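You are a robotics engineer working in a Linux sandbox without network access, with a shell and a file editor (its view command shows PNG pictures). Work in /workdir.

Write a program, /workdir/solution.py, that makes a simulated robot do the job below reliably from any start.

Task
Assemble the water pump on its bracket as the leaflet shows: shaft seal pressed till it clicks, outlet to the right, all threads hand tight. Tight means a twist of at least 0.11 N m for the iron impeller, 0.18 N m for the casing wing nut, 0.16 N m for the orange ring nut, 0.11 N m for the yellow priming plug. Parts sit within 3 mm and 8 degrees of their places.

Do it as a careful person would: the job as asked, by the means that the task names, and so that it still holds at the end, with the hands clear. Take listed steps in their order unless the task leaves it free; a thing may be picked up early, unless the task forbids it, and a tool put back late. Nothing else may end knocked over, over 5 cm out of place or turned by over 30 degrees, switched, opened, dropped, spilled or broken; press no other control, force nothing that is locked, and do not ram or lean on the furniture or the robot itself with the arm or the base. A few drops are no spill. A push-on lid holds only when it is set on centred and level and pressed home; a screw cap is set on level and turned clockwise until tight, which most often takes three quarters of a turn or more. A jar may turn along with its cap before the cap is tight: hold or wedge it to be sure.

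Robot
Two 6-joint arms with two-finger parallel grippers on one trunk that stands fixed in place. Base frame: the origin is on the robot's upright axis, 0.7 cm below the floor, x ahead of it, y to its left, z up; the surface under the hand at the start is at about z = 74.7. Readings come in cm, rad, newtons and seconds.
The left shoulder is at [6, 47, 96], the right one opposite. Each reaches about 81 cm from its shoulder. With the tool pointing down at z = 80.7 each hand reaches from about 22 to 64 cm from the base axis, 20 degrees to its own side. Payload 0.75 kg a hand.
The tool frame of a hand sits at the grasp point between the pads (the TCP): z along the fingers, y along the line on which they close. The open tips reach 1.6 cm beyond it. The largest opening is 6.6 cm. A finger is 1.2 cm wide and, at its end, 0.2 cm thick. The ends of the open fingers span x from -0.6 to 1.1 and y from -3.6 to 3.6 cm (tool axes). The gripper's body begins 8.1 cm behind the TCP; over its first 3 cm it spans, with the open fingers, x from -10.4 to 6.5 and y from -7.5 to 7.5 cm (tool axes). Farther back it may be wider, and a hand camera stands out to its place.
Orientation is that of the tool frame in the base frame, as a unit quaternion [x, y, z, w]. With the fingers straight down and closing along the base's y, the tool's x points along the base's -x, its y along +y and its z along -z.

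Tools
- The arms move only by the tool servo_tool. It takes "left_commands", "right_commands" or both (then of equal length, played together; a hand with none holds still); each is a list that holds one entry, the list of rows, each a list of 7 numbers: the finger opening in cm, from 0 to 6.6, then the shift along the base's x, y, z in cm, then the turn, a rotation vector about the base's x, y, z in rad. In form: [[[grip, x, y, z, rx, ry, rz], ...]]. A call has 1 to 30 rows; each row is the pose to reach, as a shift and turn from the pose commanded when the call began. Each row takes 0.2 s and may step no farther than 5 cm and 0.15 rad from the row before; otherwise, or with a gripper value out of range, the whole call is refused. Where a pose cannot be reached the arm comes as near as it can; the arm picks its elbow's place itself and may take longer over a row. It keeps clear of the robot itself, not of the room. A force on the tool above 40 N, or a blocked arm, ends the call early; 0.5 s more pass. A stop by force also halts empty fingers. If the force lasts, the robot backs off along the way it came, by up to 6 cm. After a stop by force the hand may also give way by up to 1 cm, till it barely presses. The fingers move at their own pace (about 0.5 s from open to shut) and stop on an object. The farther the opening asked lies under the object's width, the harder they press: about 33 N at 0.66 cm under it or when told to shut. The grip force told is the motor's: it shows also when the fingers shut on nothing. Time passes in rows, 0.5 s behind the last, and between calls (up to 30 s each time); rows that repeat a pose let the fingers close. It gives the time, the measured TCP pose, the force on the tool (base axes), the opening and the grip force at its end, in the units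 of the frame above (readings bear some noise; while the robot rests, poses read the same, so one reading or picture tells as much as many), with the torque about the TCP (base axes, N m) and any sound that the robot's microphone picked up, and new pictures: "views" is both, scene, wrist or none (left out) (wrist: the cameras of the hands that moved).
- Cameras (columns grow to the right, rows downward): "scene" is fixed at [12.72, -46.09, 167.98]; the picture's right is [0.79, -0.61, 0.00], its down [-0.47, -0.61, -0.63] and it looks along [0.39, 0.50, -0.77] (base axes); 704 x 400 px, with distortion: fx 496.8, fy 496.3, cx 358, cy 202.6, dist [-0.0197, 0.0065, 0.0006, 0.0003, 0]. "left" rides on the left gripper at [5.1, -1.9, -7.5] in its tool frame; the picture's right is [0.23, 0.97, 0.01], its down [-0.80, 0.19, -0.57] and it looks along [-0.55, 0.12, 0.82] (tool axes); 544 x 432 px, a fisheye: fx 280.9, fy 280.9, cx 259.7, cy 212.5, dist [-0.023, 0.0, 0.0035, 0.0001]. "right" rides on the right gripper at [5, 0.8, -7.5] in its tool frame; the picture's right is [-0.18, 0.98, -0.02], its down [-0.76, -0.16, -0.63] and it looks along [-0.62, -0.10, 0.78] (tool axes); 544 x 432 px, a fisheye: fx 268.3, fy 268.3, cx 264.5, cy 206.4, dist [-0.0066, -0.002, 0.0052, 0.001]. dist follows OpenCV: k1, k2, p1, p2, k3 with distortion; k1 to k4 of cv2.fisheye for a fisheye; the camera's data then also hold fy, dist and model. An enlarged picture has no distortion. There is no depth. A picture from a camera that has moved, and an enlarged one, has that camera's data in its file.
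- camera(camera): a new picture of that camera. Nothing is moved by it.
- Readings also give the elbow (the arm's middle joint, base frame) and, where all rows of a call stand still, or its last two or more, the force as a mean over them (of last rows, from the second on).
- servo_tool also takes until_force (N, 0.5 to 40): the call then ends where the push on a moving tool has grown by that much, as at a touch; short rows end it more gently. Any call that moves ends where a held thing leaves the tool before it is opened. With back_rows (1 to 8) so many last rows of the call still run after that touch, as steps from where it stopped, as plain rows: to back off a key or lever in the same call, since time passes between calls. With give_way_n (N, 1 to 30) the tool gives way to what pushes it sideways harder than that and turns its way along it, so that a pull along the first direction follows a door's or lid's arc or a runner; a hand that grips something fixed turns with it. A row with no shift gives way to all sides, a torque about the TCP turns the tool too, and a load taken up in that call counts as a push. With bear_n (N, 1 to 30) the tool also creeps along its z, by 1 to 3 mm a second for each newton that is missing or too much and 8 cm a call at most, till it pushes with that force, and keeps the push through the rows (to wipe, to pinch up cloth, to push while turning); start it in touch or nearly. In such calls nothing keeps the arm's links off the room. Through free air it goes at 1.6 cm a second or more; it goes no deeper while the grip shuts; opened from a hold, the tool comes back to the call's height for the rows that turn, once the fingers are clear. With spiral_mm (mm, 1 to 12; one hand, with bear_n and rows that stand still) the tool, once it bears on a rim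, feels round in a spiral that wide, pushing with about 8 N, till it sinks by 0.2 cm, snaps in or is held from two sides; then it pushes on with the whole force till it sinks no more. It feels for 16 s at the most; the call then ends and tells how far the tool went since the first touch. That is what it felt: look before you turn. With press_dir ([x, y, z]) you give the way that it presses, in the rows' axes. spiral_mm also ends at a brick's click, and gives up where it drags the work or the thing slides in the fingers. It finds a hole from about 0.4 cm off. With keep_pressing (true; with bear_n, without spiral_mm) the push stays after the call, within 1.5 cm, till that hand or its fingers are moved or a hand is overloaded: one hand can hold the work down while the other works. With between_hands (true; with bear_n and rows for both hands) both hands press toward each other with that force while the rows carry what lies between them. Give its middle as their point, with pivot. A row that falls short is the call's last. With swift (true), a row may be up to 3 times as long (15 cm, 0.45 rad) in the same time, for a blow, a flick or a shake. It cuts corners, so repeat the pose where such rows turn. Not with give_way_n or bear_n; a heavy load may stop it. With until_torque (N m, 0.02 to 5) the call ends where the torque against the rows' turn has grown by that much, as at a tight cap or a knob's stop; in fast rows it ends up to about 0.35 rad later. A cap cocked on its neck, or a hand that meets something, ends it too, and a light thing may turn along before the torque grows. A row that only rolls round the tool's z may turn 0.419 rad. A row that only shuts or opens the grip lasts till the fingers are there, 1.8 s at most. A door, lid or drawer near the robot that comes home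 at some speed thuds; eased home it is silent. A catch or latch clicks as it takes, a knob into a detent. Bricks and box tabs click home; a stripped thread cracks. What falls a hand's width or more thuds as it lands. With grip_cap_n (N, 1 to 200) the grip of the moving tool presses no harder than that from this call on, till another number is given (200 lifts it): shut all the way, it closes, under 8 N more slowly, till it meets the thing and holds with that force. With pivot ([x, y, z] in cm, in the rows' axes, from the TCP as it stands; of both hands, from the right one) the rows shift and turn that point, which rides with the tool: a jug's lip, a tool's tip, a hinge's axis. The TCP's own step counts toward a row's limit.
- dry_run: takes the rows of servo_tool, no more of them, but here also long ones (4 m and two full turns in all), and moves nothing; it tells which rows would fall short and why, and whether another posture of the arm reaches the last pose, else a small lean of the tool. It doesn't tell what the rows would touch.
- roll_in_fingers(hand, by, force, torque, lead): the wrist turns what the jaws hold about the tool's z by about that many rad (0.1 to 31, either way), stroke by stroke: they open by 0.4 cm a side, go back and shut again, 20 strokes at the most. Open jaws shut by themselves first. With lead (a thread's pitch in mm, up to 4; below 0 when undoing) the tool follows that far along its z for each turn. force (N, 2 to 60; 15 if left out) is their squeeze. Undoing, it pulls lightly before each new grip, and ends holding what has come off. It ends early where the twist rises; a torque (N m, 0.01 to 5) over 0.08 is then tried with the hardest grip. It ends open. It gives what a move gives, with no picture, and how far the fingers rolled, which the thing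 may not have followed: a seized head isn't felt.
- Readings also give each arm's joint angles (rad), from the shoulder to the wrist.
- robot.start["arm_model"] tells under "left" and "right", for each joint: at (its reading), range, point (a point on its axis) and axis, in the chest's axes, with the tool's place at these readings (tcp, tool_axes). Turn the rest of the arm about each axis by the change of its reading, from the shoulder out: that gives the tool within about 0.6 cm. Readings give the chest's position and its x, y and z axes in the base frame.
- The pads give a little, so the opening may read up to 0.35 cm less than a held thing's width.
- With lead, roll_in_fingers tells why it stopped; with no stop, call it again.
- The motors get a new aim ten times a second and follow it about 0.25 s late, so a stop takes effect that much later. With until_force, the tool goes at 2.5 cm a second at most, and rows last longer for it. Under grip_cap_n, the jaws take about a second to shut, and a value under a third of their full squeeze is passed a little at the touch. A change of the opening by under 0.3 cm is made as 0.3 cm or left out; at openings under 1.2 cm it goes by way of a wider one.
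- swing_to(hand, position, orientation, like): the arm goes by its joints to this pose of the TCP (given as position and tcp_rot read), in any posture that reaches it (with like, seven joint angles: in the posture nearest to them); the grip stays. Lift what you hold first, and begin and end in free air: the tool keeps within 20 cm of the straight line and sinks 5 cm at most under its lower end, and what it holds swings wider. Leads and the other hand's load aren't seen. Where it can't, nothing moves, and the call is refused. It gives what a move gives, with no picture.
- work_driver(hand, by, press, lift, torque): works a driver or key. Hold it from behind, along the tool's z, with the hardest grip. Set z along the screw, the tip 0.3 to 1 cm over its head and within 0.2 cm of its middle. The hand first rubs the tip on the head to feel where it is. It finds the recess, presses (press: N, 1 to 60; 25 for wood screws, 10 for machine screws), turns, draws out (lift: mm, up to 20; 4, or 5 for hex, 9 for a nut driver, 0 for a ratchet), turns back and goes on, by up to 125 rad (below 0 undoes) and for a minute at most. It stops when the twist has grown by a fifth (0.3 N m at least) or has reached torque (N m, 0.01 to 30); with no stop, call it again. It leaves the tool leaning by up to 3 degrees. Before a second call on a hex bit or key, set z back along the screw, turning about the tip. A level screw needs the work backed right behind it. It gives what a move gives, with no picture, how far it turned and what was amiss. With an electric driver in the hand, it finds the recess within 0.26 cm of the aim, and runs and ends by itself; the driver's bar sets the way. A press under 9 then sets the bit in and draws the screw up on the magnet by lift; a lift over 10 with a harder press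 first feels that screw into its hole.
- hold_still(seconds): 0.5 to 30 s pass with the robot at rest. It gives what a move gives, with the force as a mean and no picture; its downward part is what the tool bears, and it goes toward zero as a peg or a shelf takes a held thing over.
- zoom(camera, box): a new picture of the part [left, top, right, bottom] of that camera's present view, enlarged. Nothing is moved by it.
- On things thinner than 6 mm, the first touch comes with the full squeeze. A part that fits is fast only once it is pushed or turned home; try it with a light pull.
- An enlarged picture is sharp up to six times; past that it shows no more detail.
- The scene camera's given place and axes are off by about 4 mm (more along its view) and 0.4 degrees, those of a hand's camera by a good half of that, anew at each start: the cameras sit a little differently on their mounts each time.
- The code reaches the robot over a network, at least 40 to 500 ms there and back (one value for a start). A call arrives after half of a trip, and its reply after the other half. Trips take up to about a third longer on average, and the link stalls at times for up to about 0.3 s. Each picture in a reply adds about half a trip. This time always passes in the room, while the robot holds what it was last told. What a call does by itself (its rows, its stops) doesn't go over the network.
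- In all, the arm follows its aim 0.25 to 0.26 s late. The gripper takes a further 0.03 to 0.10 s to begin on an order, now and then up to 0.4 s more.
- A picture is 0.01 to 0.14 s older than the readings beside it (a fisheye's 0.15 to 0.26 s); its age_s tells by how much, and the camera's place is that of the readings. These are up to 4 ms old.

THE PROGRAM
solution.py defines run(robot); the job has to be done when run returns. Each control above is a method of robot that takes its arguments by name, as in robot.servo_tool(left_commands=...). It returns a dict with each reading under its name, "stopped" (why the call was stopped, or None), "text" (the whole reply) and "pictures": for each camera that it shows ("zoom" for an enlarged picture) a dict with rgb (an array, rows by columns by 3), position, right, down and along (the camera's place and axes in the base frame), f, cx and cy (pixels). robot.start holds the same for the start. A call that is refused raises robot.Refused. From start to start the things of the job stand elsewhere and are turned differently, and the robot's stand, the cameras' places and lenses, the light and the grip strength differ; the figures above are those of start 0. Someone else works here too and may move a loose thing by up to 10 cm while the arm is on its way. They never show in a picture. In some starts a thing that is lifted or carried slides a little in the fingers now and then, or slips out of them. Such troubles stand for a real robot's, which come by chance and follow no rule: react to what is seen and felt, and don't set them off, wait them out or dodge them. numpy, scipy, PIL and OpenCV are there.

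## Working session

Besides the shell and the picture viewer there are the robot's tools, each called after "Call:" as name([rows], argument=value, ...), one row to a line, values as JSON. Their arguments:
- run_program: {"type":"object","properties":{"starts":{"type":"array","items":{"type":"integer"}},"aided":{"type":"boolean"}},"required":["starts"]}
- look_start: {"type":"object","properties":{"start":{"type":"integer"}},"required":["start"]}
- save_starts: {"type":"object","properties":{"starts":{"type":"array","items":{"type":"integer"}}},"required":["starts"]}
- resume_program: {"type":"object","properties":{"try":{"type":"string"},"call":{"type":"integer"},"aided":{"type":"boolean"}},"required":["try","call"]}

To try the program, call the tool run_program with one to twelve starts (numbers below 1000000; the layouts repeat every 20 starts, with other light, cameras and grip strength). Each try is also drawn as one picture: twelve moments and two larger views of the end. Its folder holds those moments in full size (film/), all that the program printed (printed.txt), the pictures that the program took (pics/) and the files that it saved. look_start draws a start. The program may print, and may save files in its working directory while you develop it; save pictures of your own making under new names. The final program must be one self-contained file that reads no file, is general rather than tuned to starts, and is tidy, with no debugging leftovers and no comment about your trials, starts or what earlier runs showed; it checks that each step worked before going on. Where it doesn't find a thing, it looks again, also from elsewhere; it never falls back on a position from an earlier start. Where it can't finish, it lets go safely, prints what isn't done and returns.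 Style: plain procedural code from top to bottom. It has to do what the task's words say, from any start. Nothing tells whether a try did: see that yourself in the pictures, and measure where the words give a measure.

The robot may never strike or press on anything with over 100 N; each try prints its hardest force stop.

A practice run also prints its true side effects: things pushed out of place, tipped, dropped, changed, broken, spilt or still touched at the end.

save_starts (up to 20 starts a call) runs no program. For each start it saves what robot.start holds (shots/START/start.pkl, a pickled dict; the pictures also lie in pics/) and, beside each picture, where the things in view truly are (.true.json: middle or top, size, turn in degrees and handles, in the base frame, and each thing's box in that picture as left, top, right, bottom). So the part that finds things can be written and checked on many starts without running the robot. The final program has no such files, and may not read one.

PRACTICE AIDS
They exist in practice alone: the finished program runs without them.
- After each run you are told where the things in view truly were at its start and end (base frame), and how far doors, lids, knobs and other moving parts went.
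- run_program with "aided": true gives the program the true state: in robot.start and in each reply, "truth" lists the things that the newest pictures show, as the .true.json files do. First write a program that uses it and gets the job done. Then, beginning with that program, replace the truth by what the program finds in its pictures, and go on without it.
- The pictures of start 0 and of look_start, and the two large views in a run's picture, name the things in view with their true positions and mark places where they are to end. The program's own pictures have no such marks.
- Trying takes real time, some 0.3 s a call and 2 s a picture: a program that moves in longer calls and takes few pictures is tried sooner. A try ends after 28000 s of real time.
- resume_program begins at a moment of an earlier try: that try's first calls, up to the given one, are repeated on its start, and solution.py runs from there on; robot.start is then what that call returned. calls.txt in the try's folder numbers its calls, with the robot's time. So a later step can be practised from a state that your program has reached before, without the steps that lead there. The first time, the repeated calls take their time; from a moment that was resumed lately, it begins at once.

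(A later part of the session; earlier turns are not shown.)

```bash
cd /workdir/dev; cat src/25_fit.py src/30_calib.py
```

```text
# ---------------------------------------------------------------- fitting solids to pictures

def edges_of(solids, eye):
    points, spans = [], []
    for kind, pose in solids:
        size = size_of(kind)
        for piece in SHAPES[kind][:1 if kind == "finger" else None]:
            middle, span = piece_edges(piece, carry_points(inv(pose), eye) / size)
            points.append(carry_points(pose, size * middle))
            spans.append(size * span @ pose[:3, :3].T)
    return np.vstack(points), np.vstack(spans)


def in_picture(view, points):
    pixels = project(view, points)
    inside = np.all((pixels > 4) & (pixels < np.subtract(view["rgb"].shape[1::-1], 5)), axis=-1)
    return inside & (unit(points - view["pose"][:3, 3]) @ view["pose"][:3, 2] > 0.55)


def hands_in(view):
    return [piece for tool, gap in view["grippers"].values() for piece in gripper_solids(tool, gap)]


def visible_edges(solids, view, screens=(), count=600):
    """Evenly spread points on the edges that the view shows, their pixels and their normals there."""
    eye = view["pose"][:3, 3]
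    points, spans = edges_of(solids, eye)
    pixels = project(view, points)
    spans = project(view, points + spans / 2) - project(view, points - spans / 2)
    length = np.cumsum(norm(spans, axis=1) * in_picture(view, points))
    chosen = np.flatnonzero(np.diff(length // max(2.0, length[-1] / count), prepend=0))
    chosen = chosen[in_sight(points[chosen], eye, [*solids, *screens, *hands_in(view)])]
    return points[chosen], pixels[chosen], unit(spans[chosen, ::-1] * [1, -1]), chosen


def softened(view):
    """The picture on a scale on which dark and light things have about equal contrast."""
    if "soft" not in view:
        blur = 0.6 if view.get("model") == "fisheye" else 0.9
        view["soft"] = cv2.GaussianBlur(np.log(view["rgb"].astype(np.float32) + 40), (0, 0), blur)
    return view["soft"]


def edge_peaks(view, pixels, normals, reach):
    """Strength (0 to 1) and exact offset of the edges met along each normal, pixel by pixel."""
    steps = np.arange(-reach - 2, reach + 3)
    line = pixels[:, None] + steps[:, None] * normals[:, None]
    rows = [cv2.remap(softened(view), (line + side * normals[:, None, ::-1] * [1, -1]).astype(np.float32), None,
                      cv2.INTER_LINEAR, borderMode=cv2.BORDER_REPLICATE) for side in (-1.5, 0, 1.5)]
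    mean = sum(rows) / 3
    across = norm(mean[:, 2:] - mean[:, :-2], axis=2) / 2
    along = norm(rows[2] - rows[0], axis=2)[:, 2:-2] / 3
    before, here, after = across[:, :-2], across[:, 1:-1], across[:, 2:]
    clean = np.maximum(here - 1.5 * along - 0.004, 0) * ((here > before) & (here >= after))
    return clean / (clean + 0.02), steps[2:-2] + np.clip((after - before) / (4 * here - 2 * before - 2 * after + 1e-9), -0.5, 0.5)


def pixel_slopes(view, points):
    return (project(view, points + 0.01 * np.eye(3)[:, None]) - project(view, points)) / 0.01


def edge_slopes(view, points, normals, centre):
    """Pixels along the normals for a turn about the centre, a shift, and a growth."""
    by_shift = np.sum(pixel_slopes(view, points) * normals, 2).T
    return np.c_[np.cross(points - centre, by_shift), by_shift, np.sum((points - centre) * by_shift, 1)]


def pulled_to_edges(strength, offset, expected, blur):
    """For each model point the offset of the edges near where it is expected, and how sure that is."""
    vote = strength * np.exp(-0.5 * ((offset - expected[..., None]) / blur) ** 2)
    total = vote.sum(-1)
    return (vote * offset).sum(-1) / (total + 1e-9), total / (total + 0.25)


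def middle_of(kind, pose):
    return carry_points(pose, size_of(kind) * UP * (solid(kind)["low"] + solid(kind)["high"]) / 2)


def fit(solids, views, spread, screens=(), blurs=(4, 2, 1.2), growth=1e-6, wobble=0.0015):
    """Move the solids as one until their edges lie on those of the pictures.

    spread is how far they may turn about and shift along x, y and z; wobble is each picture's own error.
    Returns the move, the share of the edges that were found, and by how much the solids seem larger.
    """
    centre = middle_of(*solids[0])
    spread = np.r_[spread, growth, np.repeat([wobble * view["f"] * (len(views) > 1) for view in views], 2)] + 1e-6
    state = np.zeros(len(spread))
    move, support = np.eye(4), 0.0
    for blur in blurs:
        found = []
        for number, view in enumerate(views):
            points, pixels, normals, _ = visible_edges([(kind, move @ pose) for kind, pose in solids], view, screens)
            if len(points) > 10:
                slopes = np.zeros((len(points), len(state)))
                slopes[:, :7] = edge_slopes(view, points, normals, centre + state[3:6])
                slopes[:, 7 + 2 * number:9 + 2 * number] = normals
                pixels += normals * (slopes[:, 6:] @ state[6:])[:, None]
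                found.append((slopes, *edge_peaks(view, pixels, normals, int(3 * blur + 3))))
        if not found:
            return move, 0.0, 0.0
        slopes, strength, offset = map(np.vstack, zip(*found))
        change = np.zeros(len(state))
        for _ in range(10):
            target, sure = pulled_to_edges(strength, offset, slopes @ change, blur)
            weighted = slopes.T * sure / (4 * blur ** 2)
            change = np.linalg.solve(weighted @ slopes + np.diag(spread ** -2), weighted @ target - state / spread ** 2)
        state += change
        move, support = frame(state[:3], centre + state[3:6]) @ frame(shift=-centre), sure.mean()
    return move, support, state[6]


def edge_energy(view, shrink):
    """For each of eight directions, how much more of an edge each pixel is than its surroundings."""
    maps = view.setdefault("energy", {})
    if shrink not in maps:
        small = cv2.resize(softened(view), None, fx=1 / shrink, fy=1 / shrink, interpolation=cv2.INTER_AREA)
        dx, dy = cv2.Scharr(small, -1, 1, 0) / 32, cv2.Scharr(small, -1, 0, 1) / 32
        slopes = [norm(dx * np.cos(angle) + dy * np.sin(angle), axis=2) for angle in np.arange(8, dtype=np.float32) * np.pi / 8]
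        clean = np.maximum(slopes - np.roll(slopes, 4, 0) - 0.006, 0)
        maps[shrink] = np.array([np.pad(cv2.GaussianBlur(edge, (0, 0), 0.7) - cv2.GaussianBlur(edge, (0, 0), 5), 1)
                                 for edge in clean / (clean + 0.06)], np.float16)
    return maps[shrink]


def best_shift(solids, views, reach, screens=()):
    """The shift within reach (along x, y and z) at which the solids' edges meet the most edges, and its score."""
    centre = middle_of(*solids[0])
    step = max(0.08, (np.prod(np.add(reach, 0.05)) / 1000) ** (1 / 3))
    shifts = np.column_stack(combinations(*[np.linspace(-far, far, 2 * round(far / step) + 1) * (far > step / 2) for far in reach]))
    shifts = shifts.astype(np.float32)
    scores, count = np.zeros(len(shifts)), 20
    for view in views:
        points, pixels, normals, _ = visible_edges(solids, view, screens, 300)
        shrink = 2 ** int(np.clip(np.log2(1.4 * step * view["f"] / norm(centre - view["pose"][:3, 3])), 0, 3))
        energy = edge_energy(view, shrink)
        slopes = np.array([*pixel_slopes(view, points), pixels + 0.5 + shrink], np.float32) / shrink
        columns, rows = (np.clip(np.insert(shifts, 3, 1, 1) @ slopes[..., axis], 0, energy.shape[2 - axis] - 1).astype(np.int16)
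                         for axis in (0, 1))
        direction = np.round(np.arctan2(normals[:, 1], normals[:, 0]) * 8 / np.pi).astype(int) % 8
        scores += energy[direction, rows, columns].sum(1, np.float32)
        count += len(pixels)
    scores *= 1 - 0.05 * np.sum((shifts / np.add(reach, 0.05)) ** 2, 1)
    return shifts[scores.argmax()], scores.max() / count


def locate(kind, guesses, views, reach, turn=0.05, screens=(), tries=2):
    """The best pose of a solid near any of the guessed ones, and the share of its edges that the views show there."""
    rough = [(*best_shift([(kind, guess)], views[-3:], reach, screens), guess) for guess in np.reshape(guesses, (-1, 4, 4))]
    results = []
    for shift, _, guess in sorted(rough, key=itemgetter(1))[-tries:]:
        move, support, _ = fit([(kind, shifted(guess, shift))], views, np.r_[np.ones(3) * turn, np.minimum(reach, 0.5)], screens)
        results.append((move @ shifted(guess, shift), support))
    return max(results, key=itemgetter(1))


# ---------------------------------------------------------------- self-calibration

# x, y to the hand's own side, z, lean, direction of the lean from straight out, roll
SURVEY = [(33, 18, 96, 0.00, 0.0, -0.6), (34, 2, 95, 0.10, 0.0, 0.7), (42, 4, 99, 0.25, -1.2, 1.3),
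          (50, 3, 95, 0.35, 0.6, -0.4), (47, 16, 100, 0.25, 1.3, -1.2), (58, 16, 94, 0.30, -0.3, 0.3),
          (44, 28, 94, 0.00, 0.0, 1.5), (55, 27, 97, 0.05, 0.0, 2.5), (58, 28, 99, 0.20, 0.0, -1.3),
          (62, 38, 95, 0.25, -0.9, -0.4), (54, 40, 99, 0.05, 0.0, 1.2), (50, 44, 98, 0.30, 1.2, 0.0),
          (52, 50, 99, 0.00, 0.0, -2.5), (43, 58, 99, 0.10, 0.0, -1.2), (30, 55, 98, 0.05, 0.0, -0.1),
          (44, 43, 99, 0.00, 0.0, 1.9), (33, 41, 97, 0.10, -1.0, 1.0), (34, 42, 96, 0.15, 0.0, -1.6),
          (32, 30, 98, 0.35, 0.0, 0.2)]


def survey(hand):
    """Pictures of the hand's half of the bench from many sides."""
    side = 1 if hand == "left" else -1
    views = []
    for x, y, z, lean, direction, roll in SURVEY:
        point = np.array([x, side * y, z], float)
        swing(hand, leaning(point, heading(hand, point) - side * direction, lean, -side * (roll + direction)), FULL_OPEN)
        command("hold_still", seconds=0.5)
        views.append(snapshot(hand))
    park(hand)
    return views


def find_fingers(hand, views):
    """What stays dark in all of one hand's pictures is its fingers: mask them, and set the camera's mount by them."""
    steady = np.mean([view["rgb"] for view in views], axis=0).astype(np.uint8)
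    bright = cv2.GaussianBlur(steady.max(axis=2), (0, 0), 2)
    ARM[hand]["clear"] = cv2.erode((bright > 0.55 * np.percentile(bright, 80)).astype(np.uint8), np.ones((11, 11)))
    view = dict(ARM[hand]["lens"], rgb=steady, pose=ARM[hand]["mount"], grippers={})
    fingers = gripper_solids(np.eye(4), views[0]["grippers"][hand][1])[:2]
    shift, _ = best_shift(fingers, [view], [0.6, 0.6, 0.6])
    move, _, _ = fit([(kind, shifted(pose, shift)) for kind, pose in fingers], [view], np.repeat([0.004, 0.3], 3),
                     blurs=(5, 3, 1.5, 1, 0.7))
    ARM[hand]["seen mount"] = inv(move @ frame(shift=shift)) @ ARM[hand]["mount"]


def bench_plane(points):
    """Height at the base's axis and slopes of the nearly level plane that holds the most widely spread points."""
    points = points[(abs(points[:, 0] - 50) < 30) & (abs(points[:, 1]) < 55)]
    crowd = (norm(points[:, None] - points, axis=2) < 4).sum(1)
    planes = np.column_stack(combinations(np.arange(-12, 3, 0.1) + np.median(points[:, 2]), *[np.linspace(-0.015, 0.015, 7)] * 2))
    basis = np.c_[np.ones(len(points)), points[:, :2]].astype(np.float32)
    return planes[((abs(planes.astype(np.float32) @ basis.T - points[:, 2].astype(np.float32)) < 0.2) @ crowd ** -0.8).argmax()]


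def features_of(view):
    spots, looks = cv2.SIFT_create(1500, contrastThreshold=0.008).detectAndCompute(
        cv2.cvtColor(view["rgb"], cv2.COLOR_RGB2GRAY), ARM[view["camera"]]["clear"])
    return lens_rays(view, np.array([spot.pt for spot in spots]) - 0.25), np.sqrt(looks / looks.sum(axis=1, keepdims=True))


def feature_tracks(views, features, guided):
    """Spots seen in three or more pictures: for each sighting its picture, its spot and its ray."""
    rays, looks = zip(*features)
    sights = [(ray @ view["pose"][:3, :3].T).astype(np.float32) for ray, view in zip(rays, views)]
    first = np.cumsum([0] + [len(ray) for ray in rays])
    gazes = np.array([carry_points(view["pose"], 30 * UP) for view in views])
    links = []
    for i in range(len(views)):
        for j in np.flatnonzero(norm(gazes[:i] - gazes[i], axis=1) < 36):
            slack = 0.2 if not guided else 0.006 if views[i]["camera"] == views[j]["camera"] else 0.025
            planes = unit(np.cross(sights[i], views[j]["pose"][:3, 3] - views[i]["pose"][:3, 3])).astype(np.float32)
            distance = np.where(abs(planes @ sights[j].T) < slack, 1 - looks[i] @ looks[j].T, np.float32(0.14))
            there, best = distance.argmin(axis=1), distance.min(axis=1)
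            distance[np.arange(len(there)), there] = 1
            here = np.flatnonzero(best < 0.55 * distance.min(axis=1))
            there = there[here]
            if not guided and len(set(there)) >= 20:
                flat = [ray[:, :2] / ray[:, 2:] for ray in (rays[i][here], rays[j][there])]
                agree = cv2.findEssentialMat(*flat, np.eye(3), cv2.RANSAC, 0.99, 0.005, 200)[1].ravel() > 0
                here, there = here[agree], there[agree]
            if len(set(there)) >= (6 if guided else 20):
                links.append(np.c_[first[i] + here, first[j] + there])
    links = np.vstack(links)
    graph = sparse.coo_matrix((np.ones(len(links)), links.T), (first[-1], first[-1]))
    spot = connected_components(graph, directed=False)[1]
    picture = np.repeat(np.arange(len(views)), np.diff(first))
    sightings = np.bincount(spot)
    distinct = np.bincount(np.unique(spot * len(views) + picture) // len(views))
    keep = ((sightings >= 3) & (distinct == sightings))[spot]
    return picture[keep], np.unique(spot[keep], return_inverse=True)[1], np.vstack(rays)[keep]


def adjust_bundle(views, picture, spot, rays):
    """Bundle adjustment for the arms' errors and the height of the level bench. Returns the spots in space."""
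    count = len(views)
    spread = np.r_[np.tile(np.repeat([0.008, 0.05, 0.003, 0.06, 0.004, 0.2], 3), 2), np.tile(np.repeat([0.001, 0.03], 3), count)]

    def arm_model(hand, own):
        shoulder = frame(shift=ARM[hand]["shoulder"])
        return dict(offsets=own[:6], mount=nudged(ARM[hand]["seen mount"], own[6:12]), base=nudged(shoulder, own[12:]) @ inv(shoulder))

    def camera_poses(state):
        poses = []
        for hand, own in zip(HANDS, state[:36].reshape(2, 18)):
            arm = arm_model(hand, own)
            read = np.array([view["read"] for view in views if view["camera"] == hand])
            poses.append(arm["base"] @ with_offsets(hand, read, arm["offsets"]) @ arm["mount"])
        return nudged(np.concatenate(poses), state[36:].reshape(-1, 6))

    def triangulate(poses):
        sight = np.einsum("nij,nj->ni", poses[picture, :3, :3], rays)
        across = np.eye(3) - sight[:, :, None] * sight[:, None]
        matrix, target = np.zeros((spot.max() + 1, 3, 3)), np.zeros((spot.max() + 1, 3, 1))
        np.add.at(matrix, spot, across + 1e-3 * np.eye(3))
        np.add.at(target, spot, across @ poses[picture, :3, 3:] + 1e-3 * (poses[picture, :3, 3] + 35 * sight)[..., None])
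        return np.linalg.solve(matrix, target)[..., 0]

    state = np.zeros(len(spread))
    for step in range(30):
        poses = camera_poses(state)
        if step in (0, 5, 10, 16):
            points = triangulate(poses)
        offset = points[spot] - poses[picture, :3, 3]
        reach, toward = np.maximum(norm(offset, axis=1), 5), unit(offset)
        sight = np.einsum("nij,nj->ni", poses[picture, :3, :3], rays)
        miss = norm(toward - sight, axis=1)
        noise = max(0.0015, 0.05 * 0.8 ** step)
        weight = 1 / np.hypot(noise, miss)
        by_point = (np.eye(3) - toward[:, :, None] * toward[:, None]) / reach[:, None, None]
        blocks = np.concatenate([np.cross(np.eye(3), sight[:, None]), -by_point, by_point], 2) * weight[:, None, None]
        columns = np.c_[6 * picture[:, None] + np.arange(6), 6 * count + 3 * spot[:, None] + np.arange(3)]
        slope = sparse.csr_matrix((blocks.ravel(), (np.repeat(np.arange(3 * len(miss)), 9),
                                                    np.repeat(columns, 3, axis=0).ravel())))
        pull = slope.T @ ((toward - sight) * weight[:, None]).ravel()
        normal = (slope.T @ slope).tocsc()
        cut = 6 * count
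        level = np.zeros(points.shape)
        if step == 22:
            plane = bench_plane(points)
            ROOM["bench"] = plane @ [1, 50, 0]
        if step >= 22:
            above = points[:, 2] - (plane[0] + points[:, :2] @ plane[1:] if step == 22 else ROOM["bench"])
            level[:, 2] = (abs(above) < 0.4) * (abs(points[:, 1]) < 55) / (0.08 ** 2 + 2 * above ** 2)
            pull[cut:] += (level * (points - ROOM["bench"])).ravel()
        own = (normal[cut:, cut:] + sparse.diags(2e-3 + level.ravel())).tobsr((3, 3))
        own = sparse.bsr_matrix((inv(own.data), own.indices, own.indptr))
        mixed = normal[:cut, cut:]
        chain = np.hstack([np.column_stack([twist_between(poses, camera_poses(state + probe)).ravel() / 1e-4
                                            for probe in 1e-4 * np.eye(len(state))[:36]]), np.eye(cut)])
        reduced = chain.T @ (normal[:cut, :cut] - mixed @ own @ mixed.T).toarray() @ chain
        change = -np.linalg.solve(reduced + np.diag(spread ** -2),
                                  chain.T @ (pull[:cut] - mixed @ (own @ pull[cut:])) + state / spread ** 2)
        state += change
        points -= np.clip((own @ (pull[cut:] + mixed.T @ (chain @ change))).reshape(-1, 3), -5, 5)
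    for hand, own in zip(HANDS, state[:36].reshape(2, 18)):
        ARM[hand].update(arm_model(hand, own))
    for view, pose in zip(views, camera_poses(state)):
        view.update(pose=pose, grippers={view["camera"]: (pose @ inv(ARM[view["camera"]]["mount"]), FULL_OPEN)})
    return points[np.bincount(spot, miss < 0.003) >= 3]


def calibrate(views):
    for hand in HANDS:
        find_fingers(hand, [view for view in views if view["camera"] == hand])
    features = [features_of(view) for view in views]
    for guided in (False, True):
        ROOM["spots"] = adjust_bundle(views, *feature_tracks(views, features, guided))
```

```bash
cd /workdir/dev; cat src/35_find.py src/38_search.py
```

```text
# ---------------------------------------------------------------- finding things on the bench

CELL = 0.15
MAP_X, MAP_Y = 18 + CELL * np.arange(468), -66 + CELL * np.arange(852)


# per kind: its colour as tone() gives it, its circles as radius and height, and the tilts at which it can lie (degrees)
LOOKS = {
    "bracket": ((0, 0, 0), [(5.5, 3.2), (4.2, 3.5)], [], 0.5),
    "casing": ((-0.41, 0.5, -0.47), [(4.9, 3.7), (1.58, 6.73)], [30, 100, 150], 0.55),
    "diffuser": ((0.01, -0.01, 0.19), [(4.1, 3.1), (1.19, 4.97)], [20, 90, 147], 0.5),
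    "gasket": ((0.06, -0.06, -0.7), [(4.6, 0.2), (5.2, 0.2)], [8], 0.55),
    "impeller": ((0.02, 0.04, -0.5), [(3.35, 0.3), (0.88, 2.5)], [15, 155], 0.57),
    "ring nut": ((0.34, -0.44, -0.16), [(2.55, 2), (1.27, 2.1)], [180, 15, 90], 0.55),
    "neck ring": ((0.53, -0.13, -0.38), [(1.55, 0.45), (2.14, 0.45)], [15], 0.6),
    "hose tail": ((-0.02, 0.06, -0.17), [(1.97, 0.3), (0.85, 4.38), (1.15, 4.3)], [180, 20, 100], 0.6),
    "valve": ((0.08, -0.08, -0.72), [(1.98, 1), (0.75, 2.2)], [180, 20, 50, 135], 0.6),
    "washer": ((-0.2, -0.36, 0.04), [(0.68, 0.2), (1.1, 0.2)], [25], 0.6),
    "seal": ((0.08, -0.05, -0.76), [(1.22, 1.16), (0.62, 1.16)], [180, 25, 90], 0.58),
    "plug": ((0.16, -0.71, -0.16), [(1.1, 1.1)], [90, 63, 120, 180], 0.4),
    "shim": ((0.16, -0.42, -0.08), [(1.115, 0.15), (0.615, 0.15)], [25], 0.56),
    "wing nut": ((0.12, -0.23, -0.5), [(0.6, 0.8), (0.315, 0.87)], [180, 36, 98], 0.43),
}


def tone(view, rgb):
    """Red and blue against green, and brightness, as logarithms and against the colour of the bracket."""
    return np.log(rgb + np.float32(8)) @ np.float32([[1, 0, 0], [-1, -1, 1], [0, 1, 0]]) - ARM[view["camera"]]["cast"]


def laid_flat(view):
    """The picture laid onto the bench and weighted: its edges' direction (two channels) and strength, its tone, and 1."""
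    if "flat" in view:
        return view["flat"]
    ground = np.stack(np.broadcast_arrays(MAP_X[1::3, None], MAP_Y[1::3], ROOM["bench"]), -1)
    coarse = np.dstack([project(view, ground), np.clip(2.5 * unit(view["pose"][:3, 3] - ground)[..., 2] - 1.05, 0, 1)])
    columns, rows, steep = cv2.split(cv2.resize(coarse.astype(np.float32), None, fx=3, fy=3))
    flat, colour = (cv2.remap(image, columns, rows, cv2.INTER_LINEAR, borderMode=cv2.BORDER_REPLICATE)
                    for image in (softened(dict(view)), tone(view, view["rgb"])))
    dx, dy = cv2.Scharr(flat, -1, 0, 1) / 32, cv2.Scharr(flat, -1, 1, 0) / 32
    even, odd = (cv2.transform(term, np.ones((1, 3))) for term in (dx * dx - dy * dy, 2 * dx * dy))
    power = np.hypot(even, odd) + 0.05 ** 2
    weight = 100 * cv2.remap(ARM[view["camera"]]["clear"], columns, rows, cv2.INTER_NEAREST) * steep
    channels = cv2.merge([even / power, odd / power, 1 - 0.05 ** 2 / power, *cv2.split(colour), np.ones_like(power)])
    left, top, width, height = cv2.boundingRect((weight > 0).astype(np.uint8))
    flat = np.clip(np.round(channels * weight[..., None]), -127, 127)[top:top + height + 1, left:left + width + 1]
    return view.setdefault("flat", (flat.astype(np.int8), (left, top)))


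def layer_of(views, height):
    """The mean of the views' channels, each moved to where it shows things of that height over the bench."""
    total = np.zeros((len(MAP_X), len(MAP_Y), 7), np.int16)
    for view in views:
        channels, corner = laid_flat(view)
        eye = view["pose"][:3, 3] - [MAP_X[0], MAP_Y[0], ROOM["bench"]]
        share = height / eye[2]
        if share < 0.7:
            warp = np.c_[np.eye(2) * (1 - share), np.multiply(corner, 1 - share) + share * eye[1::-1] / CELL]
            total += cv2.warpAffine(channels.astype(np.int16), warp, total.shape[1::-1])
    return np.moveaxis(total / (total[..., 6:] + np.float32(20)), 2, 0).astype(np.float16)


def smoothed(channel, width):
    return cv2.GaussianBlur(channel.astype(np.float32), (0, 0), width / CELL)


def roundness(layer, radius):
    """For each cell, how well the layer's edges run round it at that radius."""
    reach = int(1.1 * radius / CELL) + 3
    x, y = np.mgrid[-reach:reach + 1, -reach:reach + 1] * CELL
    band = np.exp(-0.5 * ((np.hypot(x, y) - radius) / (0.07 + 0.015 * radius)) ** 2)
    return np.maximum(0, sum(cv2.filter2D(channel.astype(np.float32), -1, band * wave(2 * np.arctan2(y, x)) / band.sum())
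                             for channel, wave in zip(layer, (np.cos, np.sin))))


def lumpiness(layer, radius):
    """For each cell, how many more edges of mixed directions the layer has within that radius than farther out."""
    inner, outer = (smoothed(layer[2], width) - np.hypot(smoothed(layer[0], width), smoothed(layer[1], width))
                    for width in (0.5 * radius, 1.2 * radius))
    return np.maximum(0, inner - outer)


def colour_misfit(kind, tones):
    colour = np.float32(LOOKS[kind][0])
    spread = np.float32([0.06, 0.2 if kind in ("shim", "wing nut") else 0.08, 0.2]) + 0.2 * abs(colour)
    return np.sum(((tones - colour) / spread) ** 2, -1)


def likely_places(kind, layer_at, upright, count):
    """Where the middle of a thing of the kind may be, the likeliest place first."""
    circles, shape = np.multiply(LOOKS[kind][1], ROOM["size"]), solid(kind)
    feet = np.array([0] if kind == "bracket" else [0, 0.5, 1, 1.75])
    radius = norm(shape["high"] - shape["low"]) / 3
    if upright:
        scores = [np.prod([roundness(layer_at(round(4 * (foot + z))), r) for r, z in circles], 0) ** (1 / len(circles))
                  for foot in feet]
    else:
        scores = [lumpiness(layer_at(round(4 * (foot + 0.6 * radius))), radius) for foot in feet[:3]]
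    match = np.exp(-0.5 * colour_misfit(kind, np.dstack(layer_at(round(4 * circles[0, 1]) + 1)[3:6])))
    best = np.max(scores, 0) * (0.05 + smoothed(match, radius / 2)) ** (0.3 if upright else 0.8)
    cells = np.argwhere(best == ndimage.maximum_filter(best, 15))
    return [np.array([MAP_X[i], MAP_Y[j], ROOM["bench"] + feet[np.argmax([score[i, j] for score in scores])] + shape["high"][2] / 2])
            for i, j in cells[np.argsort(-best[tuple(cells.T)])[:count]]]


def views_of(point, radius, views, count=5):
    """Cuttings around the point from the views that show it best, the best one last."""
    chosen = []
    for view in views:
        column, row = project(view, point).astype(int)
        offset = view["pose"][:3, 3] - point
        if in_picture(view, point) and ARM[view["camera"]]["clear"][row, column]:
            half = int(1.3 * radius * view["f"] / norm(offset)) + 16
            left, top = max(column - half, 0), max(row - half, 0)
            cutting = dict(view, rgb=view["rgb"][top:row + half, left:column + half], cx=view["cx"] - left, cy=view["cy"] - top)
            free = radius > 4 or in_sight(point[None], view["pose"][:3, 3], assembly())[0]
            chosen.append((free + offset[2] / norm(offset) ** 2.5, cutting))
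    return [cutting for _, cutting in sorted(chosen, key=itemgetter(0))[-count:]]


def colour_of(kind, pose, views, screens=()):
    """The median tone that the views show on the solid."""
    samples = [np.zeros((1, 3))]
    for view in views:
        points = skin_of(kind, pose)
        points = points[in_picture(view, points)]
        points = points[in_sight(points, view["pose"][:3, 3], [(kind, pose), *screens, *hands_in(view)])]
        columns, rows = project(view, points).round().astype(int).T
        samples.append(tone(view, view["rgb"][rows, columns]))
    return np.median(np.vstack(samples), axis=0).astype(np.float32)


def ways_to_lie(kind, tilts, middle):
    """Poses with those tilts, in every direction that makes a difference, around the middle."""
    winged = kind in ("wing nut", "plug")
    turns = np.arange(0, np.pi, np.pi / 8) if winged else np.arange(0, 2 * np.pi, np.pi / 15) if kind == "casing" else [0]
    poses = np.vstack([
        spin(1, np.radians(tilt)) @ spin(2, turns) if tilt % 180 == 0 else
        (spin(2, np.arange(12) * np.pi / 6)[:, None] @ spin(1, np.radians(tilt)) @ spin(2, turns[::4])).reshape(-1, 4, 4)
        for tilt in tilts])
    return frame(shift=middle) @ poses @ frame(shift=-middle_of(kind, np.eye(4)))


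def recognise(kind, guesses, views, reach, screens):
    """The best pose near the guesses, and how much better than a doubtful likeness the thing there is (in shape and colour)."""
    pose, support = locate(kind, guesses, views, reach, 0.2, screens)
    return pose, support - LOOKS[kind][3] - 0.01 * colour_misfit(kind, colour_of(kind, pose, views))


def raised_edges(views):
    """Points on edges above the bench: each view's edges take the height at which the other views agree most."""
    rays = []
    for number, view in enumerate(views):
        channels, corner = laid_flat(view)
        cells = np.argwhere((channels[..., 6] > 30) & (channels[..., 2] > 0.55 * channels[..., 6]))[::2]
        eye, ground = view["pose"][:3, 3] - [MAP_X[0], MAP_Y[0], ROOM["bench"]], cells + corner[::-1]
        direction = unit(channels[tuple(cells.T)][:, :2].astype(float))
        rays.append(np.c_[ground, (eye[:2] / CELL - ground) / eye[2], direction, np.full(len(cells), number)].astype(np.float32))
    ground, slope, direction, number = np.split(np.vstack(rays), [2, 4, 6], axis=1)
    best, heights = np.full(len(ground), 0.25), np.zeros((len(ground), 1))
    for height in np.arange(0, 12, 0.35, dtype=np.float32):
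        rows, columns = np.round(ground + height * slope).astype(int).T
        even, odd, share = layer_of(views, height)[[0, 1, 6]][:, rows, columns].astype(np.float32)
        seen = 0.2 * share / (1.001 - share)
        score = ((even * direction[:, 0] + odd * direction[:, 1]) * (seen + 0.2) - 0.8) / (seen + 0.5) * (1 - 0.015 * height)
        heights[score > best] = height
        best = np.maximum(best, score)
    voxel = np.array([0.45, 0.45, 0.7])
    cells = np.round(np.c_[(ground + heights * slope) * CELL, heights + 0.1] / voxel)
    cells, votes = np.unique(np.unique(np.c_[cells, number][cells[:, 2] > 0], axis=0)[:, :3], axis=0, return_counts=True)
    return cells[votes >= 3] * voxel + [MAP_X[0], MAP_Y[0], ROOM["bench"] - 0.2]


def map_obstacles():
    """Keep what stands on the bench and is no part of the kit, as columns of points."""
    bench, points = ROOM["bench"], ROOM["edges"]
    for kind, pose in standing():
        points = points[distance_to(kind, pose, points) > (1.5 if kind in ("bracket", "casing") else 0.9)]
    points = points[KDTree(points).query(points, 4)[0][:, -1] < 1.2]
    tall = ROOM["spots"][ROOM["spots"][:, 2] > bench + 10]
    tall = tall[KDTree(tall).query(tall, 3)[0][:, -1] < 6]
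    points = np.vstack([points, *(tall + 2 * step for step in np.vstack([np.eye(3), -np.eye(3)]))])
    points = np.vstack([points[points[:, 2] > bench + drop] - drop * UP for drop in np.arange(0.5, 10, 0.7)])
    ROOM["obstacles"] = KDTree(points[norm((points - BODY["bracket"]["pose"][:3, 3])[:, :2], axis=1) > 7.5])


def measure_bracket(place):
    """Set the bracket's pose and the kit's size, and bring both arms and both cameras' colours to agree on it."""
    guesses = frame(np.outer(np.arange(-1, 1.01, 0.08), UP), place * [1, 1, 0] + (ROOM["bench"] + 3.25) * UP)
    pose, support = locate("bracket", guesses, views_of(place, 10, ROOM["views"]), [0.4, 0.4, 0.4])
    if support < 0.4:
        raise Setback("the bracket is not in sight")
    BODY["bracket"] = dict(kind="bracket", pose=pose, hand=None, mounted=True)
    views = {hand: [] for hand in HANDS}
    for hand in HANDS:
        for angle in heading(hand, place) + np.array([-1.1, 0, 1.1]):
            views[hand].append(look_at(pose[:3, 3] + 1.5 * UP, 8, [hand], np.array([-np.cos(angle), -np.sin(angle), 1.3])))
            ROOM["views"].append(snapshot(hand))
    for _ in range(3):
        moves, _, growths = zip(*(fit([("bracket", pose)], views[hand], [0.01, 0.01, 0.03, 0.3, 0.3, 0.3], blurs=(6, 3, 1.5, 1),
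                                      growth=0.03) for hand in HANDS))
        seen = np.array(moves) @ pose
        pose = nudged(pose, twist_between(pose, seen).mean(0))
        ROOM["size"] *= 1 + np.mean(growths)
    BODY["bracket"]["pose"] = frame(UP * yaw_of(pose), pose[:3, 3])
    for hand, own in zip(HANDS, seen):
        ARM[hand]["cast"] = colour_of("bracket", own, views[hand])
        ARM[hand]["base"] = shifted(ARM[hand]["base"], (pose - own)[:3, 3])
        say(hand, 'reg', twist_between(own, BODY["bracket"]["pose"]) * [57, 57, 57, 10, 10, 10], np.array(growths) * 100)
    for view in ROOM["views"]:
        view.pop("flat", None)


def radius_of(kind):
    return norm(solid(kind)["high"] - solid(kind)["low"]) / 2.4


def usual_tilts(kind):
    return LOOKS[kind][2][:2] if kind == "plug" else [0]


def inspect(name, pose):
    """Look closely at what may be the part; if it is, note its pose."""
    kind = kind_of(name)
    middle = middle_of(kind, pose)
    view = look_at(middle, radius_of(kind) + 1.2)
    guesses = np.concatenate([[pose], ways_to_lie(kind, usual_tilts(kind), middle)[:30 * (kind != "casing")]])
    pose, likeness = recognise(kind, guesses, [view], [0.7, 0.7, 0.25], standing(name))
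    say('inspect', name, pose[:3, 3] - UP * ROOM['bench'], 'tilt', np.degrees(tilt_of(pose)), likeness); show('inspect', view, [(kind, pose)], standing(name))
    if likeness > -0.06:
        BODY[name] = dict(kind=kind, pose=pose, hand=None, mounted=False)
    return likeness > -0.06


def kind_of(name):
    return name.rstrip(" 123")


def search(name, views, layer_at, thorough):
    """Go through the places where the views may show the part until a close look bears one out."""
    kind, tried, doubtful = kind_of(name), [], []
    tilts = sorted({*usual_tilts(kind), *LOOKS[kind][2] * thorough})
    orders = [False, True] if kind in ("wing nut", "plug") else [True, False][:1 + thorough]
    places = np.stack([likely_places(kind, layer_at, upright, 40) for upright in orders], 1).reshape(-1, 3)

    def taken(place):
        return any(distance_to(other, pose, place) < 0.05 if other in ("bracket", "gasket") or thorough and radius_of(other) > 3
                   else norm((place - middle_of(other, pose)) * [1, 1, 0.5]) < solid(other)["high"][0] for other, pose in standing())

    for place in places:
        cuttings = views_of(place, radius_of(kind) + 1.5, views)
        if len(tried) >= 10 or not cuttings or taken(place) or any(norm(place - other) < 0.8 for other in tried):
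            continue
        tried.append(place)
        pose, likeness = recognise(kind, ways_to_lie(kind, tilts, place), cuttings, [1.2, 1.2, 0.7], assembly())
        if likeness > -0.06 and not taken(middle_of(kind, pose)):
            if likeness < 0.06:
                doubtful.append((-likeness, pose))
            elif inspect(name, pose):
                return True
    return any(inspect(name, pose) for _, pose in sorted(doubtful, key=itemgetter(0))[:3])


def layers_of(views):
    return lru_cache(10)(lambda quarters: layer_of(views, quarters / 4))


def take_stock():
    """Calibrate both arms on pictures of the bench, then find the bracket, the parts and the obstacles."""
    park("right")
    ROOM["views"] = views = survey("left") + survey("right")
    calibrate(views)
    ROOM["obstacles"] = KDTree(ROOM["spots"])
    measure_bracket(likely_places("bracket", layers_of(views), True, 1)[0])
    ROOM["edges"] = raised_edges(views)
    map_obstacles()
    layer_at = layers_of(views)
    for thorough in (False, True):
        for name in sorted(set(ORDER) - set(BODY), key=lambda name: (list(LOOKS).index(kind_of(name)), name)):
            search(name, views, layer_at, thorough)
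    map_obstacles()
```

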